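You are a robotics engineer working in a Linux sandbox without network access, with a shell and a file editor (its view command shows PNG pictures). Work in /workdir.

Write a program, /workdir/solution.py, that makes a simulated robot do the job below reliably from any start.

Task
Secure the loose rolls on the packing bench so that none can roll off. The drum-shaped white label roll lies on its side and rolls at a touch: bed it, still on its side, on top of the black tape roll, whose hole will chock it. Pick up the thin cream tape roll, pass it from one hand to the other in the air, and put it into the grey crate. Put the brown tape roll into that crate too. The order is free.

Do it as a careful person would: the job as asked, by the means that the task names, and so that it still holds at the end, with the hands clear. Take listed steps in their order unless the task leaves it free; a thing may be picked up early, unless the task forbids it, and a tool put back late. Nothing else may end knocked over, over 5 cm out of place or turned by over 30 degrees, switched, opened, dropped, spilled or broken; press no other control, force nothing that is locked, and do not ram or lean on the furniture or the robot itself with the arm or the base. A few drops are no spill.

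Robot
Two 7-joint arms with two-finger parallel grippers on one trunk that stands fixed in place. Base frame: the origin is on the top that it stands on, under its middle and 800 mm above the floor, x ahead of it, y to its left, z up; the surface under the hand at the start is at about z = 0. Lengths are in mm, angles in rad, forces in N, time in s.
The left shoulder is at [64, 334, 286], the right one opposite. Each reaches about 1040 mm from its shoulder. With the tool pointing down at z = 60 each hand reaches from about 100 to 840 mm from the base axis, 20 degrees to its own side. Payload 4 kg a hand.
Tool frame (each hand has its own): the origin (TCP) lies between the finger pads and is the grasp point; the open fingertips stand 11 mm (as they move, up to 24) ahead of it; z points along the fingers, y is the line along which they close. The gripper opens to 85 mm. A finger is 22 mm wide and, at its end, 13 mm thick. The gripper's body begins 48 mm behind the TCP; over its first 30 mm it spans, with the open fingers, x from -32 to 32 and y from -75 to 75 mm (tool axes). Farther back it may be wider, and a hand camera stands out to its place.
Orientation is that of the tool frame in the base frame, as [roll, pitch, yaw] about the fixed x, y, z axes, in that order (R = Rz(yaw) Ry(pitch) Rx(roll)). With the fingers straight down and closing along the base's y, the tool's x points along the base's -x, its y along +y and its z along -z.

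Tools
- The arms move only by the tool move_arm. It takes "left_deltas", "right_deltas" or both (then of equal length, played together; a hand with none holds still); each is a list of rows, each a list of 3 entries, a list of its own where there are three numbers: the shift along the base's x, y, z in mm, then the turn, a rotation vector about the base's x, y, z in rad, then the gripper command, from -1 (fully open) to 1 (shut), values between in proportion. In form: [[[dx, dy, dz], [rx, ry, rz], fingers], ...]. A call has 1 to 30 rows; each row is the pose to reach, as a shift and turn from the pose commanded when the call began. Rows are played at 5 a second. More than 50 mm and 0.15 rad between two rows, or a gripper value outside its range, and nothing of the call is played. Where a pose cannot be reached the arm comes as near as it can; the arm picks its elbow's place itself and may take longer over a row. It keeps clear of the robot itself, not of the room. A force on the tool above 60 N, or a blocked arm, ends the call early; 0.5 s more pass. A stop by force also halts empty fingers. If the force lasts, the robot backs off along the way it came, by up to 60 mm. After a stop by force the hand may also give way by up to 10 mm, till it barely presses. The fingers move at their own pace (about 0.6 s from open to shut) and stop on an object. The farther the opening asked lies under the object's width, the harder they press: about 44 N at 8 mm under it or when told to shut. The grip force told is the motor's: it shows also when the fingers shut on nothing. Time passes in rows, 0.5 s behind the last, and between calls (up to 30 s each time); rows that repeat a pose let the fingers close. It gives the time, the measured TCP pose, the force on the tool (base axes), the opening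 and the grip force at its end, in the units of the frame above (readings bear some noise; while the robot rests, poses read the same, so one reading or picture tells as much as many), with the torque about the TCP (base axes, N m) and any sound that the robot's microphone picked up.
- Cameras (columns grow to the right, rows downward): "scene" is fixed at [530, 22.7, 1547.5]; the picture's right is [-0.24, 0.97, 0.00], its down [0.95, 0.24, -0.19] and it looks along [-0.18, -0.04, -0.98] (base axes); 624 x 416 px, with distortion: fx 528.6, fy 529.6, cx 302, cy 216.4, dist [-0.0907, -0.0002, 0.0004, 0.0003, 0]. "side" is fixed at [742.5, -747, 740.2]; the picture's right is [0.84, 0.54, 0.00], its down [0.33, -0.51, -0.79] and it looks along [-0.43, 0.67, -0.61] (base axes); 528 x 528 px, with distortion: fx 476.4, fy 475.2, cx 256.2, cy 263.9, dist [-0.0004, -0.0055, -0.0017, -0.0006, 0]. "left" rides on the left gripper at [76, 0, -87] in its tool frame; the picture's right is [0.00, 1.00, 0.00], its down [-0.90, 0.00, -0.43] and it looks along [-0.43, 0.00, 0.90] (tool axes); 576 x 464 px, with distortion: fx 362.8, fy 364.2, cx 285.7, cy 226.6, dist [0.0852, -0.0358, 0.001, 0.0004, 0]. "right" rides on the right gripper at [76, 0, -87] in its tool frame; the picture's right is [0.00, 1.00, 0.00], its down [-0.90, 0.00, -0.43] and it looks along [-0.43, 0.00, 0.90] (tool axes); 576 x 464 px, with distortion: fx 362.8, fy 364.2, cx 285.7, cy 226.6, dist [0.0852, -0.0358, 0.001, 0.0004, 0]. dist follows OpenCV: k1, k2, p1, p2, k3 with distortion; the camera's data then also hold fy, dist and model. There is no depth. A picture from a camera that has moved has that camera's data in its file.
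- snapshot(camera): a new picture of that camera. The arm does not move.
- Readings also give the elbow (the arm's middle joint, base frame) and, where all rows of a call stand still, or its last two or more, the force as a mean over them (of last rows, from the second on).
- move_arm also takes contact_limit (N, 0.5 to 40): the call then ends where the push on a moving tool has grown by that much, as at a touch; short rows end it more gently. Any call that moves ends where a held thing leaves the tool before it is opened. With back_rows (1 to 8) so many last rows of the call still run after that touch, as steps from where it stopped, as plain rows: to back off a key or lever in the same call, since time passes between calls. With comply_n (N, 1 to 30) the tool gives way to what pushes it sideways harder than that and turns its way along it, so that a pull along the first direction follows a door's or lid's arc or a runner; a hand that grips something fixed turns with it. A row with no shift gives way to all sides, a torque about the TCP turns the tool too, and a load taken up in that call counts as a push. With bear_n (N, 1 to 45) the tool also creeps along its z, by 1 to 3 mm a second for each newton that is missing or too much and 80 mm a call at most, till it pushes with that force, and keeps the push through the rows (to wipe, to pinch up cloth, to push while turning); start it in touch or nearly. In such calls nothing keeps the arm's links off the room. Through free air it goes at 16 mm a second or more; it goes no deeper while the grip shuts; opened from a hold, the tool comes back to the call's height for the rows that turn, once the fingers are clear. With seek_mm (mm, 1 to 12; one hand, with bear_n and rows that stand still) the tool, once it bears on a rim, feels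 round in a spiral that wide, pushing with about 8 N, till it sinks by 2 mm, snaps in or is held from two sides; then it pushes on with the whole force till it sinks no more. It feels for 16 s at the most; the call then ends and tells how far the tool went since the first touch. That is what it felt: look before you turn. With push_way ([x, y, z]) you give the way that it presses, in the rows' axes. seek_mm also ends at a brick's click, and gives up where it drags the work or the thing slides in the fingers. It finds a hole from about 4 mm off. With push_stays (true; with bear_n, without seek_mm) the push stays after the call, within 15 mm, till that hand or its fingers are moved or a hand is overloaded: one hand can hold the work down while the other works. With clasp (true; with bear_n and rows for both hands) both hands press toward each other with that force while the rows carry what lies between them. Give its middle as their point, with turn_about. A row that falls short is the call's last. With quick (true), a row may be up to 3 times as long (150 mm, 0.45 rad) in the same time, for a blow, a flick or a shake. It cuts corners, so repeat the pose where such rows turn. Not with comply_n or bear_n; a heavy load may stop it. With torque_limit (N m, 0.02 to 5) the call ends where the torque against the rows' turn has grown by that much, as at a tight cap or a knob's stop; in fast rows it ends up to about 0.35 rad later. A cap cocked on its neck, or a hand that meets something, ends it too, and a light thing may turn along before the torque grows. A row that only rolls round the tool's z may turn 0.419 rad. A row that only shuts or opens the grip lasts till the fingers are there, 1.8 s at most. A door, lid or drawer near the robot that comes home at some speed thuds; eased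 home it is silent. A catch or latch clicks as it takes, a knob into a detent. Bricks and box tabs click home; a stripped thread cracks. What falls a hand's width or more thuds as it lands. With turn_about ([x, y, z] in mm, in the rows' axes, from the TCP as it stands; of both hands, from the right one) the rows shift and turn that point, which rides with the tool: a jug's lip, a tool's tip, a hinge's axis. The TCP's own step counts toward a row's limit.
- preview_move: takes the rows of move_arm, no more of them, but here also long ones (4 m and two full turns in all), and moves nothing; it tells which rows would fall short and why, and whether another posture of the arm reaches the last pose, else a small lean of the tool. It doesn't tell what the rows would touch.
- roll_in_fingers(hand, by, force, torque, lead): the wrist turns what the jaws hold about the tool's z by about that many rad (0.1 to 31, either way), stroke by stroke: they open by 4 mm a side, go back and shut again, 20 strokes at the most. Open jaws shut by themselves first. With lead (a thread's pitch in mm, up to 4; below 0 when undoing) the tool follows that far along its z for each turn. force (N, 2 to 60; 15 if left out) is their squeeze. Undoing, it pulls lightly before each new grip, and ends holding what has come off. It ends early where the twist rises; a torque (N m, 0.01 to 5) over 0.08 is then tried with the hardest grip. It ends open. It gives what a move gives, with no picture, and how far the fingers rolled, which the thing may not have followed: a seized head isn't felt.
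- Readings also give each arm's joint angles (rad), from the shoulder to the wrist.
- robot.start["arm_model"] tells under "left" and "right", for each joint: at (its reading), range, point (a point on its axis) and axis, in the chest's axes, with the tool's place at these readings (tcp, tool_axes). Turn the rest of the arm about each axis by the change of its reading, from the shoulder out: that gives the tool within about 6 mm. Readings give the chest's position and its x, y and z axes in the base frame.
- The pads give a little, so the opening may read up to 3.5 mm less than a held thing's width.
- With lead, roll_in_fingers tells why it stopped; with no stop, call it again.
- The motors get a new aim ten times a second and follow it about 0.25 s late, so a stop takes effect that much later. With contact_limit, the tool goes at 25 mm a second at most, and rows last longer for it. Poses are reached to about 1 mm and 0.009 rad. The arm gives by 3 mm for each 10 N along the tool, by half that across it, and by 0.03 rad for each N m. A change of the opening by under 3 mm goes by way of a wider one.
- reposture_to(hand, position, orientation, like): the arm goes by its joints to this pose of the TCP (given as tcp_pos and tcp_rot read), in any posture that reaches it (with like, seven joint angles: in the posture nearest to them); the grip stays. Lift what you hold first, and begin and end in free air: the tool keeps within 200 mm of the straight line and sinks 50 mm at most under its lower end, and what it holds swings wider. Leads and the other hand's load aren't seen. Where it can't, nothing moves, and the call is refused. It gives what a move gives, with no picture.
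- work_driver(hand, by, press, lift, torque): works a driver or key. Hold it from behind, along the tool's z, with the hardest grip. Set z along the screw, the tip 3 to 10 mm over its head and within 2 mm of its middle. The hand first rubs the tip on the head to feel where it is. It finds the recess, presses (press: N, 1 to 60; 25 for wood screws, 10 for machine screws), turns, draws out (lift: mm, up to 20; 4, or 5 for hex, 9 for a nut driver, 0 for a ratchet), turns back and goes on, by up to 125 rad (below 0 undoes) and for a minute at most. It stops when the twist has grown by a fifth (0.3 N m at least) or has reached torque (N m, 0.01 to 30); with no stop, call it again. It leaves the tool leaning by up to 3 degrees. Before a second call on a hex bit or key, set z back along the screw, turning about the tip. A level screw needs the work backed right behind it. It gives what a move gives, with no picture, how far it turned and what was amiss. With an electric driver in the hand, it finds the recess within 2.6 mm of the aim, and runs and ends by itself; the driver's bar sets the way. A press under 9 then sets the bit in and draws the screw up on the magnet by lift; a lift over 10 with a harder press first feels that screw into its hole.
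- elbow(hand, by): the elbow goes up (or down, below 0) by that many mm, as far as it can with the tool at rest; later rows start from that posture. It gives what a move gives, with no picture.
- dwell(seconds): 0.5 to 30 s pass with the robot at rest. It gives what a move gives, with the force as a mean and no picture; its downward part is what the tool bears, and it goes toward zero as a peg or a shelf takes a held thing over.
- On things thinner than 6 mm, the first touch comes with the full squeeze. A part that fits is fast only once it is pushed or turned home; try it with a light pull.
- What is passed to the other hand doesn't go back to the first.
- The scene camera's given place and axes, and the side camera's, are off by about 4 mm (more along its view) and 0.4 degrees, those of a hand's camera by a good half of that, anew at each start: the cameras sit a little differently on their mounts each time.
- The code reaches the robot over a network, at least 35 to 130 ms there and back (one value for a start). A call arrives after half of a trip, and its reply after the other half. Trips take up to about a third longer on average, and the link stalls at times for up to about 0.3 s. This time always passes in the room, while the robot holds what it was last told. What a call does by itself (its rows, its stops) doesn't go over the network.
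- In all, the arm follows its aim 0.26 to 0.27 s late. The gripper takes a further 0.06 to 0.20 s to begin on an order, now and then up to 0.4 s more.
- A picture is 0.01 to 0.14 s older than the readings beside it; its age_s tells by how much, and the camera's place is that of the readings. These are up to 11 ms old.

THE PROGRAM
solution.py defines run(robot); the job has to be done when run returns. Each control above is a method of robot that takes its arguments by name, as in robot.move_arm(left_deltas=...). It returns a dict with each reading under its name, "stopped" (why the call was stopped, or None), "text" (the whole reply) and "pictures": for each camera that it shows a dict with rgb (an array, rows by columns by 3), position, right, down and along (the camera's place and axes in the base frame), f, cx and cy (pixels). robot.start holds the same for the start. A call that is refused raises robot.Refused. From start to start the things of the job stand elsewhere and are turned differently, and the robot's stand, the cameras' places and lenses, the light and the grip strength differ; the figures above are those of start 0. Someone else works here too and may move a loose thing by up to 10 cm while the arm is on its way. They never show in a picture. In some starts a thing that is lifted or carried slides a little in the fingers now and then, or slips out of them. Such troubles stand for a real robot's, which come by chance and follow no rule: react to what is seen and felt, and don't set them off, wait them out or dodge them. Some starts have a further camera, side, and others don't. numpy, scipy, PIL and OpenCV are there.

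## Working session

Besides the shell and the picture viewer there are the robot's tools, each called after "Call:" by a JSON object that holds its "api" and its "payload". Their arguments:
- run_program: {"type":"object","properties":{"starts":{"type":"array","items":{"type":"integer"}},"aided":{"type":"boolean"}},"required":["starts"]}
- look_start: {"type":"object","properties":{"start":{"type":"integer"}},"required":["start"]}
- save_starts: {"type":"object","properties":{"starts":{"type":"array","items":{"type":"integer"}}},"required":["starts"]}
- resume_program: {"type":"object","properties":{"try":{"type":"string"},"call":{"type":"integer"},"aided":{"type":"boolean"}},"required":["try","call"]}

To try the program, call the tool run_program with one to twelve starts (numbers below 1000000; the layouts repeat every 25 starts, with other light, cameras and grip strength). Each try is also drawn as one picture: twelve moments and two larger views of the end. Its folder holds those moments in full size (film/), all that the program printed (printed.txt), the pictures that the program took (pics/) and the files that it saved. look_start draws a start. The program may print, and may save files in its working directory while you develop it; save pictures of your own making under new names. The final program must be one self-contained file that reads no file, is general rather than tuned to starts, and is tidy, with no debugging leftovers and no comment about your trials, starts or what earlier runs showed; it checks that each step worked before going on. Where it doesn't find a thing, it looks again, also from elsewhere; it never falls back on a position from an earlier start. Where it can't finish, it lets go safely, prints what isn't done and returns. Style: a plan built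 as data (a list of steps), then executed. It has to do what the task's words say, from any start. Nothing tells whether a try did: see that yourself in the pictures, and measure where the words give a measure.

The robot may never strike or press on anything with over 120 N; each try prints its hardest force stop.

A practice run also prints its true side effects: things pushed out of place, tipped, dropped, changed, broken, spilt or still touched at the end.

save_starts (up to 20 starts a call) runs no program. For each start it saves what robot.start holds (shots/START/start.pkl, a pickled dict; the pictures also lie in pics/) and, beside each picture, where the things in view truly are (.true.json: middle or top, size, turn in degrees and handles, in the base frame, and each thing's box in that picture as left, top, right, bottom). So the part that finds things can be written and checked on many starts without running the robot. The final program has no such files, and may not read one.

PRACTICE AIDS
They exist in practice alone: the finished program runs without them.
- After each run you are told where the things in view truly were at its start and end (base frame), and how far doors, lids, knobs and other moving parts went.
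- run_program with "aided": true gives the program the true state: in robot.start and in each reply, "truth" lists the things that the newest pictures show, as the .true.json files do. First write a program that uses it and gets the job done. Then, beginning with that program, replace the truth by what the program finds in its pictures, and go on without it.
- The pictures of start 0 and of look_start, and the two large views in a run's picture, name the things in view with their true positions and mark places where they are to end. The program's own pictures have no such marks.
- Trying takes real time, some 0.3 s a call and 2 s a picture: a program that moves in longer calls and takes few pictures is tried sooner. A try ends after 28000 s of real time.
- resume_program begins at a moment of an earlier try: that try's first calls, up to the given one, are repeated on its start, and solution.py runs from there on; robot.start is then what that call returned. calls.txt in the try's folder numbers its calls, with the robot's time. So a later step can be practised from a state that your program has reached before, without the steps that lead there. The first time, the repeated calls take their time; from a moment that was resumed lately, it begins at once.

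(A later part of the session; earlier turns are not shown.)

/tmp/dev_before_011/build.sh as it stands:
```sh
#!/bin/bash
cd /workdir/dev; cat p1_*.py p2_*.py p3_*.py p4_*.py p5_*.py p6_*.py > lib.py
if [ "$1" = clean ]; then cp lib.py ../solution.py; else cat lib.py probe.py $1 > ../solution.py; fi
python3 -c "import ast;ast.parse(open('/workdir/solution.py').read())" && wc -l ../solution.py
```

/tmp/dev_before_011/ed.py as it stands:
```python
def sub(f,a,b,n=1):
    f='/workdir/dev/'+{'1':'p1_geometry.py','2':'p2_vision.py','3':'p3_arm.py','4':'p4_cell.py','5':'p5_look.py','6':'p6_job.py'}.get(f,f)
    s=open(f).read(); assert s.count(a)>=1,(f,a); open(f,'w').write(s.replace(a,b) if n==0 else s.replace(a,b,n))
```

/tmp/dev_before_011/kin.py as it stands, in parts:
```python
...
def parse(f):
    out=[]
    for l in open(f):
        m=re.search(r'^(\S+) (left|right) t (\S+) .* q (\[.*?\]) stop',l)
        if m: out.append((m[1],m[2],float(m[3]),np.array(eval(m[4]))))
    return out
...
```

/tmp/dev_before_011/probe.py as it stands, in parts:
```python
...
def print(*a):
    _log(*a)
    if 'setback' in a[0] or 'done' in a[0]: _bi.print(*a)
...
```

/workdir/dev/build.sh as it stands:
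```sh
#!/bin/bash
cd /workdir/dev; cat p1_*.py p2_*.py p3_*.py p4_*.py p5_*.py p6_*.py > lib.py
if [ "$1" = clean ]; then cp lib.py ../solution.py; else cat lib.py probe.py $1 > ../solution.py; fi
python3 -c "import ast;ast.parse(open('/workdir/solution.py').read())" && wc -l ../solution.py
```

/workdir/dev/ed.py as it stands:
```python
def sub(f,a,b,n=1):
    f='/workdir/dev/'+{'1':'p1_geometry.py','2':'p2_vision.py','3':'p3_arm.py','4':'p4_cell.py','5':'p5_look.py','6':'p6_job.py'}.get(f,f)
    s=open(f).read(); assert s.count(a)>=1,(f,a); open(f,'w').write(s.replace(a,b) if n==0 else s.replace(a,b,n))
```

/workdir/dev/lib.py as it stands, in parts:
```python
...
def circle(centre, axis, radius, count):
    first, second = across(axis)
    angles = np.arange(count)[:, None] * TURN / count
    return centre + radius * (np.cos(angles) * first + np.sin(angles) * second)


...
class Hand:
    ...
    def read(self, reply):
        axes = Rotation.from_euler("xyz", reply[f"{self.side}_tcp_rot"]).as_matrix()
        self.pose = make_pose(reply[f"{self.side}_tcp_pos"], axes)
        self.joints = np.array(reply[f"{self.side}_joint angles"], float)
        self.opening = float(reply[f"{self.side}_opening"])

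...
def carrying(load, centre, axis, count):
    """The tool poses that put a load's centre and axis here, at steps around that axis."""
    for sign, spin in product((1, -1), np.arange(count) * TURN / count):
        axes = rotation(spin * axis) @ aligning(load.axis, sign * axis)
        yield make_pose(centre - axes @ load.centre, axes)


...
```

Call:
{"api": "run_program", "payload": {"starts": [1014,3,8,17], "aided": true}}

```text
start 1014: the program ran to its end; ended at 334 s after 177 calls; force stops 0; side effects: none; picture: runs/014_start1014/film.png
truly, at the start (base frame, mm): label roll middle [258.0, -144.0, 40.0], turned -50.0 degrees; duct tape middle [515.0, -101.0, 24.0], turned 84.0 degrees; masking tape middle [347.0, -397.0, 13.0], turned -76.0 degrees; weighing tote middle [365.0, 136.0, 90.0], turned -3.0 degrees; parcel tape roll middle [640.0, -330.0, 24.0], turned -166.0 degrees; right box flap middle [230.0, -528.0, 319.0], turned to 112.0 degrees (shut 0.0, open 110.0); front box flap middle [424.0, -710.0, 316.0], turned to 108.0 degrees (shut 0.0, open 110.0); cardboard offcut middle [480.0, -487.0, 2.0], turned 130.0 degrees
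truly, at the end (base frame, mm): label roll middle [516.0, -134.0, 86.0], turned -90.0 degrees; duct tape middle [515.0, -145.0, 24.0], turned 96.0 degrees; masking tape middle [447.0, 134.0, 17.0], turned 44.0 degrees; weighing tote middle [365.0, 136.0, 90.0], turned -3.0 degrees; parcel tape roll middle [287.0, 143.0, 28.0], turned -110.0 degrees; right box flap middle [230.0, -528.0, 319.0], turned to 112.0 degrees (shut 0.0, open 110.0); front box flap middle [424.0, -710.0, 316.0], turned to 108.0 degrees (shut 0.0, open 110.0)
truly, parts that move: right box flap turns from 0 (shut) to 110 (open) degrees: 112 at the start, 112 to 112 on the way, 112 at the end; front box flap turns from 0 (shut) to 110 (open) degrees: 108 at the start, 108 to 108 on the way, 108 at the end
pretended origin [ 515.2 -144.5    0. ] [515.2 -99.5  24. ]
  setback: the label roll did not hang in the fingers as it was gripped
all done

start 3: the program ran to its end; ended at 326 s after 177 calls; force stops 0; side effects: none; picture: runs/014_start3/film.png
truly, at the start (base frame, mm): label roll middle [337.0, -71.0, 40.0], turned -49.0 degrees; duct tape middle [483.0, -79.0, 24.0], turned 163.0 degrees; masking tape middle [405.0, -312.0, 13.0], turned 15.0 degrees; weighing tote middle [400.0, 160.0, 90.0], turned -180.0 degrees; parcel tape roll middle [636.0, -296.0, 24.0], turned 82.0 degrees; right box flap middle [230.0, -528.0, 319.0], turned to 112.0 degrees (shut 0.0, open 110.0); front box flap middle [424.0, -710.0, 316.0], turned to 108.0 degrees (shut 0.0, open 110.0)
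truly, at the end (base frame, mm): label roll middle [523.0, -89.0, 86.0], turned -91.0 degrees; duct tape middle [524.0, -101.0, 24.0], turned 176.0 degrees; masking tape middle [480.0, 159.0, 17.0], turned -53.0 degrees; weighing tote middle [400.0, 160.0, 90.0], turned -180.0 degrees; parcel tape roll middle [321.0, 189.0, 28.0], turned 151.0 degrees; right box flap middle [230.0, -528.0, 319.0], turned to 112.0 degrees (shut 0.0, open 110.0); front box flap middle [424.0, -710.0, 316.0], turned to 108.0 degrees (shut 0.0, open 110.0)
truly, parts that move: right box flap turns from 0 (shut) to 110 (open) degrees: 112 at the start, 112 to 112 on the way, 112 at the end; front box flap turns from 0 (shut) to 110 (open) degrees: 108 at the start, 108 to 108 on the way, 108 at the end
pretended origin [ 522.9 -100.1    0. ] [483.9 -77.6  24. ]
  setback: the cream tape roll slipped out of the right hand
all done

start 8: the program ran to its end; ended at 328 s after 178 calls; force stops 0; side effects: none; picture: runs/014_start8/film.png
truly, at the start (base frame, mm): label roll middle [218.0, -160.0, 40.0], turned -118.0 degrees; duct tape middle [486.0, -119.0, 24.0], turned 122.0 degrees; masking tape middle [320.0, -411.0, 13.0], turned 58.0 degrees; weighing tote middle [400.0, 160.0, 90.0], turned 180.0 degrees; parcel tape roll middle [520.0, -345.0, 24.0], turned -154.0 degrees; right box flap middle [230.0, -528.0, 319.0], turned to 112.0 degrees (shut 0.0, open 110.0); front box flap middle [423.0, -710.0, 316.0], turned to 108.0 degrees (shut 0.0, open 110.0); cardboard offcut middle [480.0, -487.0, 2.0], turned 130.0 degrees; back box flap middle [37.0, -710.0, 316.0], turned to 108.0 degrees (shut 0.0, open 110.0); open sample box middle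 [230.0, -710.0, 123.0], turned 90.0 degrees
truly, at the end (base frame, mm): label roll middle [447.0, -129.0, 86.0], turned -90.0 degrees; duct tape middle [448.0, -140.0, 24.0], turned 127.0 degrees; masking tape middle [320.0, 159.0, 17.0], turned -116.0 degrees; weighing tote middle [400.0, 160.0, 90.0], turned -180.0 degrees; parcel tape roll middle [480.0, 188.0, 28.0], turned -133.0 degrees; right box flap middle [230.0, -528.0, 319.0], turned to 112.0 degrees (shut 0.0, open 110.0); front box flap middle [423.0, -710.0, 316.0], turned to 108.0 degrees (shut 0.0, open 110.0)
truly, parts that move: right box flap turns from 0 (shut) to 110 (open) degrees: 112 at the start, 112 to 112 on the way, 112 at the end; front box flap turns from 0 (shut) to 110 (open) degrees: 108 at the start, 108 to 108 on the way, 108 at the end; back box flap turns from 0 (shut) to 110 (open) degrees: 108 at the start, 108 to 108 on the way, 108 at the end
pretended origin [ 447.3 -139.6    0. ] [ 486.3 -117.1   24. ]
  setback: the cream tape roll did not hang in the fingers as it was gripped
all done

start 17: the program ran to its end; ended at 321 s after 175 calls; force stops 0; side effects: none; picture: runs/014_start17/film.png
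truly, at the start (base frame, mm): label roll middle [298.0, -180.0, 40.0], turned -22.0 degrees; duct tape middle [451.0, -145.0, 24.0], turned -125.0 degrees; masking tape middle [321.0, -334.0, 13.0], turned -45.0 degrees; weighing tote middle [400.0, 160.0, 90.0], turned -180.0 degrees; parcel tape roll middle [623.0, -337.0, 24.0], turned -167.0 degrees; right box flap middle [230.0, -528.0, 319.0], turned to 112.0 degrees (shut 0.0, open 110.0); front box flap middle [424.0, -710.0, 316.0], turned to 108.0 degrees (shut 0.0, open 110.0)
truly, at the end (base frame, mm): label roll middle [494.0, -134.0, 86.0], turned -89.0 degrees; duct tape middle [493.0, -145.0, 24.0], turned -116.0 degrees; masking tape middle [481.0, 162.0, 17.0], turned -11.0 degrees; weighing tote middle [400.0, 160.0, 90.0], turned -180.0 degrees; parcel tape roll middle [321.0, 162.0, 28.0], turned -109.0 degrees; right box flap middle [230.0, -528.0, 319.0], turned to 112.0 degrees (shut 0.0, open 110.0); front box flap middle [424.0, -710.0, 316.0], turned to 108.0 degrees (shut 0.0, open 110.0)
truly, parts that move: right box flap turns from 0 (shut) to 110 (open) degrees: 112 at the start, 112 to 112 on the way, 112 at the end; front box flap turns from 0 (shut) to 110 (open) degrees: 108 at the start, 108 to 108 on the way, 108 at the end
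pretended origin [ 494.2 -143.3    0. ] [ 449.2 -143.3   24. ]
  setback: the label roll did not hang in the fingers as it was gripped
all done
```

```bash
cd /workdir && sed -n '/^pick up the cream/,/^pass the cream/p' runs/014_start3/log.txt | cut -c1-230 | head -60; echo; sed -n '/^pick up the cream/,/^pass the cream/p' runs/014_start1014/log.txt | cut -c1-230 | head -40
```

```text
pick up the cream tape roll
      m #19 t74.1 move l [411 399 486] o85.1 F[-1.2 -0.4 -0.3] q[-0.2  0.1  0.1  1.1 -0.   1.9 -1.4]  
    chose the rest pose: left cost 0 0.1s slant 0 x[0. 1. 0.]
      m #21 t77.6 move r [ 357 -311  132] o85.4 F[-1.  -0.2 -0.8] q[ 0.   0.3 -0.1  2.2  0.   0.6 -1.7]  
      m #22 t78.8 move r [ 357 -311  133] o46.1 F[-0.6  0.5 -0.6] q[ 0.   0.3 -0.1  2.2  0.   0.6 -1.7]  
    chose the cream tape roll: right cost 0 0.1s slant 0 x[-0. -1. -0.]
    locate #23 0.2s cream s0.52 c[ 405.1 -312.2   12.5] tilt0.0 yaw0 ERR[ 0.1 -0.2 -0.5] T(15,0)
      m #24 t80.6 move r [ 358 -312   62] o46.1 F[-0.2  0.3 -0.1] q[ 0.   0.5 -0.1  2.3  0.1  0.4 -1.7]  
    locate #25 0.2s cream s0.51 c[ 405.3 -311.7   12.5] tilt0.0 yaw0 ERR[ 0.3  0.3 -0.5] T(15,0)
      m #26 t81.8 move r [ 359 -312   62] o46.1 F[ 0.6  0.4 -1.2] q[ 0.   0.5 -0.1  2.3  0.1  0.4 -1.7]  
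      m #27 t84.2 move r [ 360 -310   26] o46.1 F[ 0.6  0.  -0.2] q[ 0.   0.6 -0.   2.3  0.1  0.2 -1.7]  
      m #28 t85.4 move r [ 359 -311   27] o16.6 F[-0.2 -0.4  0.3] q[ 0.   0.6 -0.   2.3  0.1  0.2 -1.7]  
      m #29 t86.8 move r [ 360 -311   47] o16.6 F[ 0.4 -0.1 -1. ] q[ 0.   0.5 -0.   2.3  0.1  0.3 -1.7]  
      m #30 t88.0 move r [ 359 -310  106] o16.6 F[ 0.5  1.3 -1.4] q[-0.   0.3 -0.1  2.3  0.1  0.5 -1.7]  
    load right cream [  1.  -46.1  14.4] [ -0.   -0.3 -57.3]
      m #32 t90.1 move r [ 359 -311   85] o0.0 F[ 0.1 -0.6  0.3] q[ 0.   0.4 -0.1  2.3  0.1  0.5 -1.7] stopped in row 7 (right hand): the held thing left the tool; the commanded  
      m #34 t92.7 move r [ 359 -311   85] o27.1 F[0.9 1.3 0.6] q[ 0.   0.4 -0.1  2.3  0.1  0.5 -1.7]  
  setback: the cream tape roll slipped out of the right hand
pick up the cream tape roll
      m #37 t98.2 move r [ 406 -411  488] o27.1 F[-0.2 -0.1 -0.4] q[-0.2  0.1  0.   1.1 -0.   1.9 -1.3]  
      m #38 t99.6 move r [ 405 -411  487] o85.0 F[-0.6 -0.7 -0.3] q[-0.2  0.1  0.   1.1 -0.   1.9 -1.3]  
    chose a lookout: right cost 0 0.1s slant 0 x[-0. -1.  0.]
    spot #40 3.0s cream s0.48 c[ 412.4 -312.6   12.5] tilt0.0 yaw0 ERR[ 0.4 -1.6 -0.5] T(18,0)
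    spot #40 1.5s cream s0.48 c[ 412.4 -312.5   12.5] tilt0.0 yaw0 ERR[ 0.4 -1.5 -0.5] T(18,0)
      m #42 t109.9 move r [ 458 -313  131] o85.0 F[0.  0.3 0.4] q[-0.   0.4 -0.1  1.9  0.   0.8 -1.6]  
      m #43 t111.1 move r [ 458 -313  132] o46.0 F[-0.2 -0.7  0.5] q[-0.   0.4 -0.1  1.9  0.   0.8 -1.6]  
    chose the cream tape roll: right cost 0 0.1s slant 0 x[ 0. -1.  0.]
    locate #44 0.2s cream s0.51 c[ 412.1 -311.1   12.5] tilt0.0 yaw0 ERR[ 0.1 -0.1 -0.5] T(18,0)
      m #45 t112.8 move r [ 457 -312   60] o46.0 F[-1.1  0.   0.4] q[ 0.   0.6 -0.   2.   0.   0.6 -1.7]  
    locate #46 0.2s cream s0.45 c[ 411.8 -311.    12.5] tilt0.0 yaw0 ERR[-0.2 -0.  -0.5] T(18,0)
      m #47 t114.0 move r [ 458 -311   62] o46.0 F[ 0.  -0.7 -0.2] q[ 0.   0.6 -0.   2.   0.   0.6 -1.6]  
      m #48 t116.4 move r [ 459 -311   28] o46.0 F[ 0.7 -0.9  0.3] q[ 0.   0.7 -0.   2.   0.   0.5 -1.7]  
      m #49 t118.2 move r [ 459 -311   28] o17.5 F[ 0.7 -0.4  0.4] q[ 0.   0.7 -0.   2.   0.   0.5 -1.7]  
      m #50 t119.6 move r [ 460 -311   49] o17.1 F[ 1.  -0.9 -1.5] q[ 0.   0.6 -0.1  2.   0.1  0.5 -1.7]  
      m #51 t120.8 move r [ 458 -311  107] o17.1 F[ 0.1  0.  -0.3] q[ 0.   0.5 -0.1  2.   0.   0.7 -1.7]  
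    in_air #52 0.3s cream s0.50 c[ 412.2 -311.    92.4] tilt0.3 yaw38 ERR[0.2 0.  0.4] T(18,0)
    load right cream [-0.  46.2 15. ] [ -0.2  -0.2 -57.3]
pass the cream tape roll to the other hand

pick up the cream tape roll
      m #19 t69.4 move l [410 400 487] o85.1 F[0.7 0.  0.8] q[-0.1  0.1  0.1  1.1 -0.   1.9 -1.4]  
    chose the rest pose: left cost 0 0.1s slant 0 x[0. 1. 0.]
      m #21 t72.4 move r [ 386 -372  288] o85.1 F[-0.8  0.8  0.3] q[-0.1  0.1  0.   1.8 -0.   1.2 -0.9]  
      m #22 t73.9 move r [ 385 -373  133] o85.1 F[-0.1 -0.3  0.5] q[-0.2  0.3 -0.   2.1  0.   0.7 -0.9]  
      m #23 t75.1 move r [ 384 -374  133] o46.5 F[0.1 0.3 0.7] q[-0.2  0.3 -0.   2.1  0.   0.7 -0.9]  
    chose the cream tape roll: right cost 2 0.3s slant 0 x[ 0.5 -0.9  0. ]
    locate #24 0.2s cream s0.49 c[ 347.5 -396.9   12.5] tilt0.0 yaw0 ERR[ 0.5  0.1 -0.5] T(104,0)
      m #25 t76.9 move r [ 388 -374   62] o46.5 F[-0.1  0.4 -0.4] q[-0.2  0.5 -0.   2.2  0.   0.4 -0.9]  
    locate #26 0.2s cream s0.46 c[ 347.2 -396.7   12.5] tilt0.0 yaw0 ERR[ 0.2  0.3 -0.5] T(104,0)
      m #27 t78.1 move r [ 387 -374   62] o46.5 F[ 0.8 -0.2  0. ] q[-0.2  0.5 -0.   2.2  0.   0.4 -0.9]  
      m #28 t80.5 move r [ 387 -374   28] o46.5 F[0.8 0.8 0.1] q[-0.1  0.6 -0.   2.2  0.   0.3 -1. ]  
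      m #29 t81.9 move r [ 387 -374   28] o16.5 F[-0.1  1.  -0.5] q[-0.1  0.6 -0.   2.2  0.   0.3 -1. ]  
      m #30 t83.4 move r [ 387 -374   48] o16.5 F[ 0.3 -0.4 -2. ] q[-0.1  0.5 -0.   2.2  0.   0.4 -0.9]  
      m #31 t84.8 move r [ 388 -372  108] o16.5 F[-0.2  0.1 -1. ] q[-0.1  0.4 -0.   2.2  0.   0.6 -0.9]  
    in_air #32 0.3s cream s0.52 c[ 348.9 -395.7   93. ] tilt0.2 yaw148 ERR[-0.1  0.3  0. ] T(105,0)
    load right cream [ 0.2 45.9 15. ] [  0.4  -0.1 -57.3]
pass the cream tape roll to the other hand
```

View /workdir/runs/014_start3/film.png

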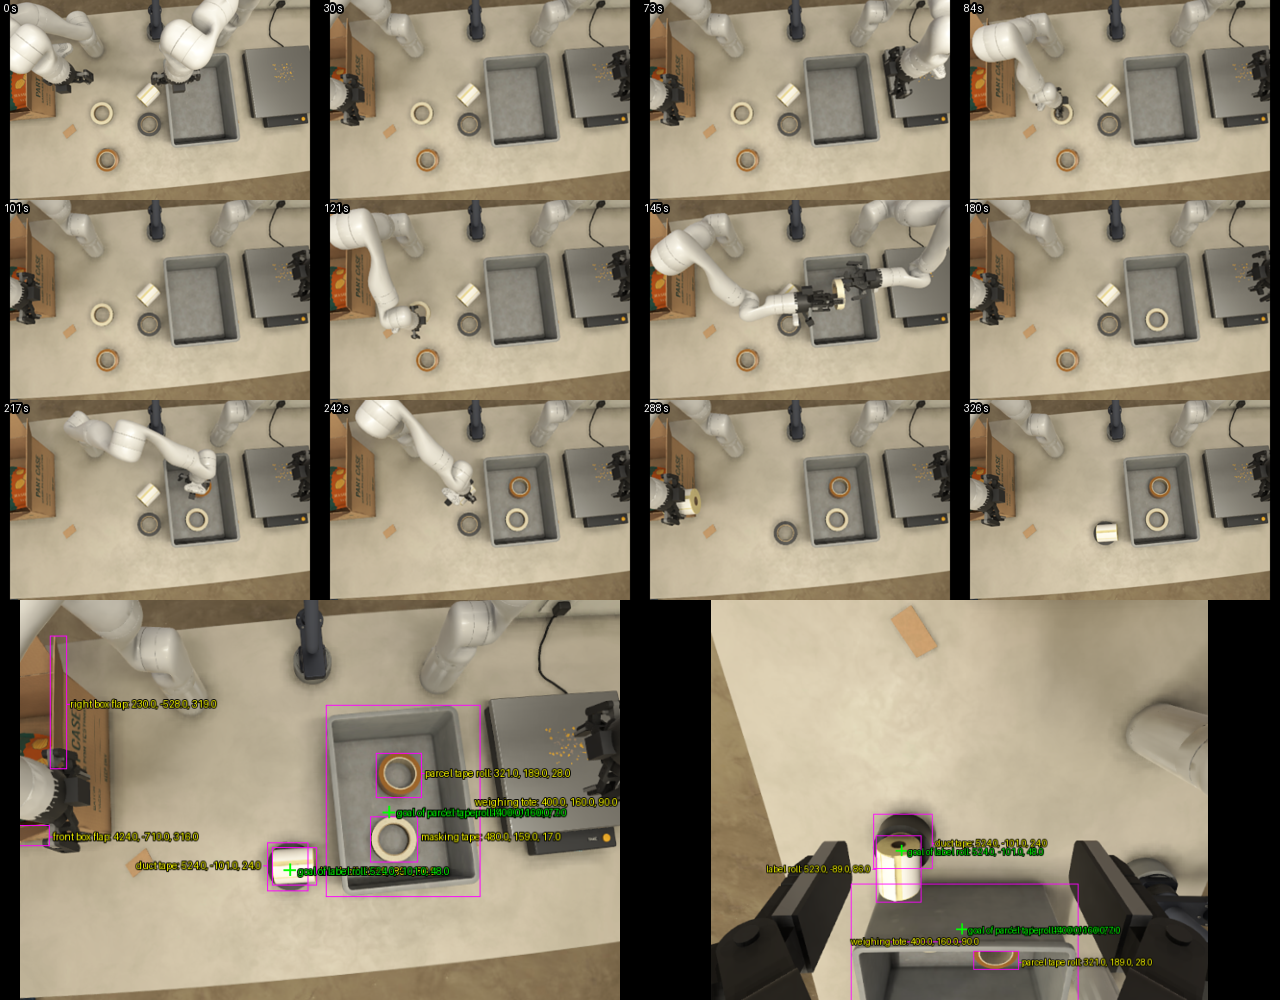

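```bash
cd /workdir/dev && ./build.sh && awk 'length>120{print FILENAME":"FNR": "length}' p[1-6]_*.py; python3 -m pyflakes lib.py 2>&1 | head; python3 - <<'E'
import ast,re,collections
src=open('lib.py').read(); t=ast.parse(src)
names=[n.name for n in ast.walk(t) if isinstance(n,(ast.FunctionDef,ast.ClassDef))]
for n in ast.walk(t):
    if isinstance(n,ast.Name) and isinstance(n.ctx,ast.Store): names.append(n.id)
    if isinstance(n,ast.Attribute) and isinstance(n.ctx,ast.Store): names.append(n.attr)
    if isinstance(n,ast.arg): names.append(n.arg)
words=collections.Counter(re.findall(r'\w+',src))
print([n for n in set(names) if words[n]<2])
for f in ast.walk(t):
    if isinstance(f,ast.FunctionDef):
        loads={n.id for n in ast.walk(f) if isinstance(n,ast.Name) and isinstance(n.ctx,ast.Load)}
        st={n.id for n in ast.walk(f) if isinstance(n,ast.Name) and isinstance(n.ctx,ast.Store)}|{a.arg for a in f.args.args}
        u=st-loads-{'_','self','cls'}
        if u: print(f.name,u)
E
grep -n "#" lib.py | grep -v -- "-----" | cut -c1-170
```

```text
1661 ../solution.py
p2_vision.py:60: 121
p6_job.py:79: 124
python3.13: No module named pyflakes
['run']
575:# Angles kept from the joints' ends, by choice and at the least; the third keeps the elbow up.
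578:SWIVELS = (0.0, 0.5, -0.5)  # twists of the upper arm that are tried
579:CAMERA = np.array([76.0, 0.0, -87.0])  # the hand camera's place in tool axes
749:    opening: float = OPEN  # taken on arrival, if the hand is empty
761:        self.origins, self.last_place = {}, {}  # where a roll belongs if it is put back, and where it was lost
762:        self.doubt = 0  # grows with setbacks in a row, so that other options get their turn
789:    # ---- playing
801:                    if BLACK in self.rolls:  # the fall may shove it
862:    # ---- planning
964:FOUND, SURE = 0.3, 0.4  # least score of a fit that is believed, and of one that needs no second search
965:BENCH = np.array([450.0, 0.0]), np.array([450.0, 700.0])  # middle and half sizes of the region searched
966:LOOKOUTS = [(x, y) for y, x in product((-200, 150, -500, 500), (450, 200, 700))]  # they cover that region
967:NEARBY = 130.0  # a roll that has been moved is first searched for within this distance
1007:    # ---- reading a view
1094:    # ---- searching
1166:HOVER = 105.0  # distance from a grip at which the first close look is taken
1167:CHOCK = 12.0  # the label roll is longer than the hole is wide: set off by this much, one end sinks into it
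1258:        self.receiver = None  # the hand that the cream roll was passed to
1259:        self.placed = set()  # the kinds that were seen to rest at their goals
1283:    # ---- gripping
1387:    # ---- setting down
1511:    # ---- ending
```

```bash
cd /workdir/dev && python3 - <<'E'
from ed import sub
sub('2','''        rims = [circle(roll.centre + end * (roll.kind.length / 2 + 1.5) * roll.axis, roll.axis, roll.kind.radius + 2, 24)
                for end in (-1, 1)]
''','''        half = (roll.kind.length / 2 + 1.5) * roll.axis
        rims = [circle(roll.centre + end * half, roll.axis, roll.kind.radius + 2, 24) for end in (-1, 1)]
''')
sub('6','''    return sorted((pose for axis in axes for pose in carrying(load, np.zeros(3), axis, 12)), key=slant)[:24 if tilt else 12]
''','''    poses = [pose for axis in axes for pose in carrying(load, np.zeros(3), axis, 12)]
    return sorted(poses, key=slant)[:24 if tilt else 12]
''')
E
./build.sh && timeout 300 python3 -W ignore fake.py 0 4 0 v
```

```text
1662 ../solution.py
0 20s a looko:l0 cream t:r0 hand-ov:r2 held ro:l6 crate's:l19 brown t:r0 crate's:rJ24 label r:r17 black t:r2 a looko:r-28 a looko:l0 a looko:r-29
1 19s a looko:l0 cream t:r0 hand-ov:r2 held ro:l6 crate's:l19 brown t:r0 crate's:r31 label r:r7 black t:r1 a looko:r-28 a looko:l0 a looko:r-25
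2 20s a looko:l0 cream t:r0 hand-ov:r2 held ro:l6 crate's:l19 brown t:r0 crate's:rJ24 label r:r4 black t:r0 a looko:r-30 a looko:l0 a looko:r-26
3 18s a looko:l0 cream t:r0 hand-ov:r2 held ro:l6 crate's:l19 brown t:r0 crate's:rJ24 label r:r3 black t:r1 a looko:r-30 a looko:l0 a looko:r-28
```

Call:
{"api": "run_program", "payload": {"starts": [2024,2025,2026,2027,2028,2029,2030,2031,2032,2033,2034,2035]}}

```text
start 2024: the program ran to its end; ended at 245 s after 137 calls; force stops 0; side effects: none; picture: runs/015_start2024/film.png
truly, at the start (base frame, mm): label roll middle [231.0, -264.0, 40.0], turned -81.0 degrees; duct tape middle [510.0, -299.0, 24.0], turned 78.0 degrees; masking tape middle [350.0, -320.0, 13.0], turned 90.0 degrees; weighing tote middle [400.0, 160.0, 90.0], turned 180.0 degrees; parcel tape roll middle [667.0, -315.0, 24.0], turned 58.0 degrees; right box flap middle [230.0, -528.0, 319.0], turned to 112.0 degrees (shut 0.0, open 110.0); front box flap middle [423.0, -710.0, 316.0], turned to 108.0 degrees (shut 0.0, open 110.0); back box flap middle [37.0, -710.0, 316.0], turned to 108.0 degrees (shut 0.0, open 110.0); cardboard offcut middle [480.0, -487.0, 2.0], turned 130.0 degrees; open sample box middle [230.0, -710.0, 123.0], turned 90.0 degrees
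truly, at the end (base frame, mm): label roll middle [508.0, -289.0, 86.0], turned -74.0 degrees; duct tape middle [510.0, -299.0, 24.0], turned 78.0 degrees; masking tape middle [479.0, 162.0, 17.0], turned 179.0 degrees; weighing tote middle [400.0, 160.0, 90.0], turned 180.0 degrees; parcel tape roll middle [321.0, 161.0, 28.0], turned 136.0 degrees; right box flap middle [230.0, -528.0, 319.0], turned to 112.0 degrees (shut 0.0, open 110.0); front box flap middle [423.0, -710.0, 316.0], turned to 108.0 degrees (shut 0.0, open 110.0)
truly, parts that move: right box flap turns from 0 (shut) to 110 (open) degrees: 112 at the start, 112 to 112 on the way, 112 at the end; front box flap turns from 0 (shut) to 110 (open) degrees: 108 at the start, 108 to 108 on the way, 108 at the end; back box flap turns from 0 (shut) to 110 (open) degrees: 108 at the start, 108 to 108 on the way, 108 at the end
  setback: the brown tape roll has moved
  setback: the brown tape roll has moved
all done

start 2025: the program ran to its end; ended at 254 s after 132 calls; force stops 0; side effects: none; picture: runs/015_start2025/film.png
truly, at the start (base frame, mm): label roll middle [209.0, -264.0, 40.0], turned 78.0 degrees; duct tape middle [467.0, -153.0, 24.0], turned 63.0 degrees; masking tape middle [402.0, -321.0, 13.0], turned 152.0 degrees; weighing tote middle [400.0, 160.0, 90.0], turned 180.0 degrees; parcel tape roll middle [568.0, -314.0, 24.0], turned -173.0 degrees; right box flap middle [230.0, -528.0, 319.0], turned to 112.0 degrees (shut 0.0, open 110.0)
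truly, at the end (base frame, mm): label roll middle [470.0, -142.0, 87.0], turned 75.0 degrees; duct tape middle [467.0, -153.0, 24.0], turned 63.0 degrees; masking tape middle [322.0, 160.0, 17.0], turned -103.0 degrees; weighing tote middle [400.0, 160.0, 90.0], turned -180.0 degrees; parcel tape roll middle [480.0, 191.0, 28.0], turned -159.0 degrees; right box flap middle [230.0, -528.0, 319.0], turned to 112.0 degrees (shut 0.0, open 110.0); front box flap middle [423.0, -710.0, 316.0], turned to 108.0 degrees (shut 0.0, open 110.0)
truly, parts that move: right box flap turns from 0 (shut) to 110 (open) degrees: 112 at the start, 112 to 112 on the way, 112 at the end; front box flap turns from 0 (shut) to 110 (open) degrees: 108 at the start, 108 to 108 on the way, 108 at the end
  setback: the label roll has moved
all done

start 2026: the program ran to its end; ended at 254 s after 129 calls; force stops 0; side effects: none; picture: runs/015_start2026/film.png
truly, at the start (base frame, mm): label roll middle [302.0, -241.0, 40.0], turned -10.0 degrees; duct tape middle [514.0, -98.0, 24.0], turned 111.0 degrees; masking tape middle [460.0, -287.0, 13.0], turned -35.0 degrees; weighing tote middle [450.0, 160.0, 90.0], turned -180.0 degrees; parcel tape roll middle [695.0, -302.0, 24.0], turned 153.0 degrees; right box flap middle [280.0, -528.0, 319.0], turned to 112.0 degrees (shut 0.0, open 110.0); front box flap middle [474.0, -710.0, 316.0], turned to 108.0 degrees (shut 0.0, open 110.0)
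truly, at the end (base frame, mm): label roll middle [503.0, -94.0, 86.0], turned -13.0 degrees; duct tape middle [514.0, -98.0, 24.0], turned 111.0 degrees; masking tape middle [530.0, 161.0, 17.0], turned -12.0 degrees; weighing tote middle [450.0, 160.0, 90.0], turned -180.0 degrees; parcel tape roll middle [371.0, 190.0, 28.0], turned -132.0 degrees; right box flap middle [280.0, -528.0, 319.0], turned to 112.0 degrees (shut 0.0, open 110.0); front box flap middle [474.0, -710.0, 316.0], turned to 108.0 degrees (shut 0.0, open 110.0)
truly, parts that move: right box flap turns from 0 (shut) to 110 (open) degrees: 112 at the start, 112 to 112 on the way, 112 at the end; front box flap turns from 0 (shut) to 110 (open) degrees: 108 at the start, 108 to 108 on the way, 108 at the end
all done

start 2027: the program ran to its end; ended at 244 s after 128 calls; force stops 0; side effects: none; picture: runs/015_start2027/film.png
truly, at the start (base frame, mm): label roll middle [329.0, -194.0, 40.0], turned 148.0 degrees; duct tape middle [502.0, -109.0, 24.0], turned -117.0 degrees; masking tape middle [471.0, -349.0, 13.0], turned -97.0 degrees; weighing tote middle [400.0, 160.0, 90.0], turned 180.0 degrees; parcel tape roll middle [661.0, -352.0, 24.0], turned -108.0 degrees; right box flap middle [230.0, -528.0, 319.0], turned to 112.0 degrees (shut 0.0, open 110.0)
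truly, at the end (base frame, mm): label roll middle [493.0, -103.0, 86.0], turned 149.0 degrees; duct tape middle [503.0, -109.0, 24.0], turned -117.0 degrees; masking tape middle [321.0, 159.0, 17.0], turned 145.0 degrees; weighing tote middle [400.0, 160.0, 90.0], turned -180.0 degrees; parcel tape roll middle [480.0, 189.0, 28.0], turned -94.0 degrees; right box flap middle [230.0, -528.0, 319.0], turned to 112.0 degrees (shut 0.0, open 110.0); front box flap middle [423.0, -710.0, 316.0], turned to 108.0 degrees (shut 0.0, open 110.0)
truly, parts that move: right box flap turns from 0 (shut) to 110 (open) degrees: 112 at the start, 112 to 112 on the way, 112 at the end; front box flap turns from 0 (shut) to 110 (open) degrees: 108 at the start, 108 to 108 on the way, 108 at the end
all done

start 2028: the program ran to its end; ended at 240 s after 127 calls; force stops 0; side effects: none; picture: runs/015_start2028/film.png
truly, at the start (base frame, mm): label roll middle [337.0, -71.0, 40.0], turned -49.0 degrees; duct tape middle [483.0, -79.0, 24.0], turned 163.0 degrees; masking tape middle [405.0, -312.0, 13.0], turned 15.0 degrees; weighing tote middle [400.0, 160.0, 90.0], turned -180.0 degrees; parcel tape roll middle [636.0, -296.0, 24.0], turned 82.0 degrees; right box flap middle [230.0, -528.0, 319.0], turned to 112.0 degrees (shut 0.0, open 110.0)
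truly, at the end (base frame, mm): label roll middle [477.0, -69.0, 87.0], turned -60.0 degrees; duct tape middle [483.0, -79.0, 24.0], turned 163.0 degrees; masking tape middle [316.0, 160.0, 17.0], turned 38.0 degrees; weighing tote middle [400.0, 160.0, 90.0], turned -180.0 degrees; parcel tape roll middle [476.0, 162.0, 28.0], turned 81.0 degrees; right box flap middle [230.0, -528.0, 319.0], turned to 112.0 degrees (shut 0.0, open 110.0); front box flap middle [424.0, -710.0, 316.0], turned to 108.0 degrees (shut 0.0, open 110.0)
truly, parts that move: right box flap turns from 0 (shut) to 110 (open) degrees: 112 at the start, 112 to 112 on the way, 112 at the end; front box flap turns from 0 (shut) to 110 (open) degrees: 108 at the start, 108 to 108 on the way, 108 at the end
all done

start 2029: the program ran to its end; ended at 254 s after 127 calls; force stops 0; side effects: none; picture: runs/015_start2029/film.png
truly, at the start (base frame, mm): label roll middle [263.0, -134.0, 40.0], turned -43.0 degrees; duct tape middle [451.0, -101.0, 24.0], turned -178.0 degrees; masking tape middle [387.0, -293.0, 13.0], turned -45.0 degrees; weighing tote middle [400.0, 160.0, 90.0], turned 180.0 degrees; parcel tape roll middle [668.0, -281.0, 24.0], turned -83.0 degrees; right box flap middle [230.0, -528.0, 319.0], turned to 112.0 degrees (shut 0.0, open 110.0)
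truly, at the end (base frame, mm): label roll middle [444.0, -93.0, 86.0], turned -46.0 degrees; duct tape middle [451.0, -101.0, 24.0], turned -178.0 degrees; masking tape middle [320.0, 160.0, 17.0], turned 99.0 degrees; weighing tote middle [400.0, 160.0, 90.0], turned -180.0 degrees; parcel tape roll middle [480.0, 161.0, 28.0], turned -76.0 degrees; right box flap middle [230.0, -528.0, 319.0], turned to 112.0 degrees (shut 0.0, open 110.0); front box flap middle [423.0, -710.0, 316.0], turned to 108.0 degrees (shut 0.0, open 110.0)
truly, parts that move: right box flap turns from 0 (shut) to 110 (open) degrees: 112 at the start, 112 to 112 on the way, 112 at the end; front box flap turns from 0 (shut) to 110 (open) degrees: 108 at the start, 108 to 108 on the way, 108 at the end
all done

start 2030: the program ran to its end; ended at 544 s after 310 calls; force stops 0; side effects: none; picture: runs/015_start2030/film.png
truly, at the start (base frame, mm): label roll middle [184.0, -114.0, 40.0], turned -147.0 degrees; duct tape middle [444.0, -98.0, 24.0], turned 117.0 degrees; masking tape middle [323.0, -334.0, 13.0], turned 58.0 degrees; weighing tote middle [400.0, 160.0, 90.0], turned -180.0 degrees; parcel tape roll middle [559.0, -305.0, 24.0], turned 145.0 degrees; right box flap middle [230.0, -528.0, 319.0], turned to 112.0 degrees (shut 0.0, open 110.0)
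truly, at the end (base frame, mm): label roll middle [439.0, -104.0, 86.0], turned -150.0 degrees; duct tape middle [448.0, -98.0, 24.0], turned 117.0 degrees; masking tape middle [481.0, 161.0, 17.0], turned -86.0 degrees; weighing tote middle [400.0, 160.0, 90.0], turned -180.0 degrees; parcel tape roll middle [322.0, 192.0, 28.0], turned -137.0 degrees; right box flap middle [230.0, -528.0, 319.0], turned to 112.0 degrees (shut 0.0, open 110.0); front box flap middle [424.0, -710.0, 316.0], turned to 108.0 degrees (shut 0.0, open 110.0)
truly, parts that move: right box flap turns from 0 (shut) to 110 (open) degrees: 112 at the start, 112 to 112 on the way, 112 at the end; front box flap turns from 0 (shut) to 110 (open) degrees: 108 at the start, 108 to 108 on the way, 108 at the end
  setback: the brown tape roll has moved
  setback: the label roll lies askew on the black roll
  setback: the label roll lies askew on the black roll
  setback: the label roll lies askew on the black roll
  setback: the label roll lies askew on the black roll
  setback: the label roll lies askew on the black roll
not done: check the result

start 2031: the program ran to its end; ended at 229 s after 127 calls; force stops 0; side effects: none; picture: runs/015_start2031/film.png
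truly, at the start (base frame, mm): label roll middle [189.0, -130.0, 40.0], turned -100.0 degrees; duct tape middle [462.0, -167.0, 24.0], turned 148.0 degrees; masking tape middle [377.0, -340.0, 13.0], turned 18.0 degrees; weighing tote middle [373.0, 113.0, 90.0], turned -177.0 degrees; parcel tape roll middle [536.0, -363.0, 24.0], turned 136.0 degrees; right box flap middle [230.0, -528.0, 319.0], turned to 112.0 degrees (shut 0.0, open 110.0); front box flap middle [424.0, -710.0, 316.0], turned to 108.0 degrees (shut 0.0, open 110.0)
truly, at the end (base frame, mm): label roll middle [466.0, -156.0, 87.0], turned -106.0 degrees; duct tape middle [463.0, -166.0, 24.0], turned 148.0 degrees; masking tape middle [292.0, 110.0, 17.0], turned 37.0 degrees; weighing tote middle [373.0, 113.0, 90.0], turned -177.0 degrees; parcel tape roll middle [452.0, 118.0, 28.0], turned 136.0 degrees; right box flap middle [230.0, -528.0, 319.0], turned to 112.0 degrees (shut 0.0, open 110.0); front box flap middle [424.0, -710.0, 316.0], turned to 108.0 degrees (shut 0.0, open 110.0)
truly, parts that move: right box flap turns from 0 (shut) to 110 (open) degrees: 112 at the start, 112 to 112 on the way, 112 at the end; front box flap turns from 0 (shut) to 110 (open) degrees: 108 at the start, 108 to 108 on the way, 108 at the end
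all done

start 2032: the program ran to its end; ended at 250 s after 130 calls; force stops 0; side effects: none; picture: runs/015_start2032/film.png
truly, at the start (base frame, mm): label roll middle [239.0, -206.0, 40.0], turned 175.0 degrees; duct tape middle [473.0, -82.0, 24.0], turned 75.0 degrees; masking tape middle [339.0, -364.0, 13.0], turned -116.0 degrees; weighing tote middle [400.0, 160.0, 90.0], turned 180.0 degrees; parcel tape roll middle [583.0, -302.0, 24.0], turned -90.0 degrees; right box flap middle [230.0, -528.0, 319.0], turned to 112.0 degrees (shut 0.0, open 110.0)
truly, at the end (base frame, mm): label roll middle [464.0, -88.0, 86.0], turned -150.0 degrees; duct tape middle [473.0, -82.0, 24.0], turned 75.0 degrees; masking tape middle [480.0, 161.0, 17.0], turned 56.0 degrees; weighing tote middle [400.0, 160.0, 90.0], turned 180.0 degrees; parcel tape roll middle [321.0, 160.0, 28.0], turned -30.0 degrees; right box flap middle [230.0, -528.0, 319.0], turned to 112.0 degrees (shut 0.0, open 110.0); front box flap middle [423.0, -710.0, 316.0], turned to 108.0 degrees (shut 0.0, open 110.0)
truly, parts that move: right box flap turns from 0 (shut) to 110 (open) degrees: 112 at the start, 112 to 112 on the way, 112 at the end; front box flap turns from 0 (shut) to 110 (open) degrees: 108 at the start, 108 to 108 on the way, 108 at the end
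all done

start 2033: the program ran to its end; ended at 252 s after 130 calls; force stops 0; side effects: none; picture: runs/015_start2033/film.png
truly, at the start (base frame, mm): label roll middle [218.0, -160.0, 40.0], turned -118.0 degrees; duct tape middle [486.0, -119.0, 24.0], turned 122.0 degrees; masking tape middle [320.0, -411.0, 13.0], turned 58.0 degrees; weighing tote middle [400.0, 160.0, 90.0], turned 180.0 degrees; parcel tape roll middle [520.0, -345.0, 24.0], turned -154.0 degrees; right box flap middle [230.0, -528.0, 319.0], turned to 112.0 degrees (shut 0.0, open 110.0)
truly, at the end (base frame, mm): label roll middle [492.0, -109.0, 86.0], turned -118.0 degrees; duct tape middle [486.0, -119.0, 24.0], turned 122.0 degrees; masking tape middle [321.0, 160.0, 17.0], turned -154.0 degrees; weighing tote middle [400.0, 160.0, 90.0], turned -180.0 degrees; parcel tape roll middle [480.0, 161.0, 28.0], turned -150.0 degrees; right box flap middle [230.0, -528.0, 319.0], turned to 112.0 degrees (shut 0.0, open 110.0); front box flap middle [423.0, -710.0, 316.0], turned to 108.0 degrees (shut 0.0, open 110.0)
truly, parts that move: right box flap turns from 0 (shut) to 110 (open) degrees: 112 at the start, 112 to 112 on the way, 112 at the end; front box flap turns from 0 (shut) to 110 (open) degrees: 108 at the start, 108 to 108 on the way, 108 at the end
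all done

start 2034: the program ran to its end; ended at 288 s after 137 calls; force stops 0; side effects: none; picture: runs/015_start2034/film.png
truly, at the start (base frame, mm): label roll middle [321.0, -129.0, 40.0], turned -171.0 degrees; duct tape middle [550.0, -150.0, 24.0], turned 90.0 degrees; masking tape middle [473.0, -280.0, 13.0], turned -177.0 degrees; weighing tote middle [589.0, 125.0, 90.0], turned -10.0 degrees; parcel tape roll middle [756.0, -223.0, 24.0], turned -9.0 degrees; right box flap middle [280.0, -528.0, 319.0], turned to 112.0 degrees (shut 0.0, open 110.0)
truly, at the end (base frame, mm): label roll middle [540.0, -152.0, 87.0], turned -166.0 degrees; duct tape middle [550.0, -150.0, 24.0], turned 90.0 degrees; masking tape middle [509.0, 141.0, 17.0], turned -162.0 degrees; weighing tote middle [589.0, 125.0, 90.0], turned -10.0 degrees; parcel tape roll middle [666.0, 112.0, 28.0], turned 31.0 degrees; right box flap middle [280.0, -528.0, 319.0], turned to 112.0 degrees (shut 0.0, open 110.0); front box flap middle [474.0, -710.0, 316.0], turned to 108.0 degrees (shut 0.0, open 110.0)
truly, parts that move: right box flap turns from 0 (shut) to 110 (open) degrees: 112 at the start, 112 to 112 on the way, 112 at the end; front box flap turns from 0 (shut) to 110 (open) degrees: 108 at the start, 108 to 108 on the way, 108 at the end
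  setback: the label roll is not where it was seen
all done

start 2035: the program ran to its end; ended at 258 s after 132 calls; force stops 0; side effects: none; picture: runs/015_start2035/film.png
truly, at the start (base frame, mm): label roll middle [211.0, -179.0, 40.0], turned 105.0 degrees; duct tape middle [484.0, -129.0, 24.0], turned 97.0 degrees; masking tape middle [343.0, -260.0, 13.0], turned 9.0 degrees; weighing tote middle [435.0, 115.0, 90.0], turned -5.0 degrees; parcel tape roll middle [643.0, -229.0, 24.0], turned 166.0 degrees; right box flap middle [230.0, -528.0, 319.0], turned to 112.0 degrees (shut 0.0, open 110.0); front box flap middle [424.0, -710.0, 316.0], turned to 108.0 degrees (shut 0.0, open 110.0)
truly, at the end (base frame, mm): label roll middle [481.0, -118.0, 85.0], turned 104.0 degrees; duct tape middle [484.0, -129.0, 24.0], turned 97.0 degrees; masking tape middle [354.0, 123.0, 17.0], turned 30.0 degrees; weighing tote middle [435.0, 115.0, 90.0], turned -5.0 degrees; parcel tape roll middle [518.0, 140.0, 28.0], turned 179.0 degrees; right box flap middle [230.0, -528.0, 319.0], turned to 112.0 degrees (shut 0.0, open 110.0); front box flap middle [424.0, -710.0, 316.0], turned to 108.0 degrees (shut 0.0, open 110.0)
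truly, parts that move: right box flap turns from 0 (shut) to 110 (open) degrees: 112 at the start, 112 to 112 on the way, 112 at the end; front box flap turns from 0 (shut) to 110 (open) degrees: 108 at the start, 108 to 108 on the way, 108 at the end
  setback: the cream tape roll has moved
all done
```

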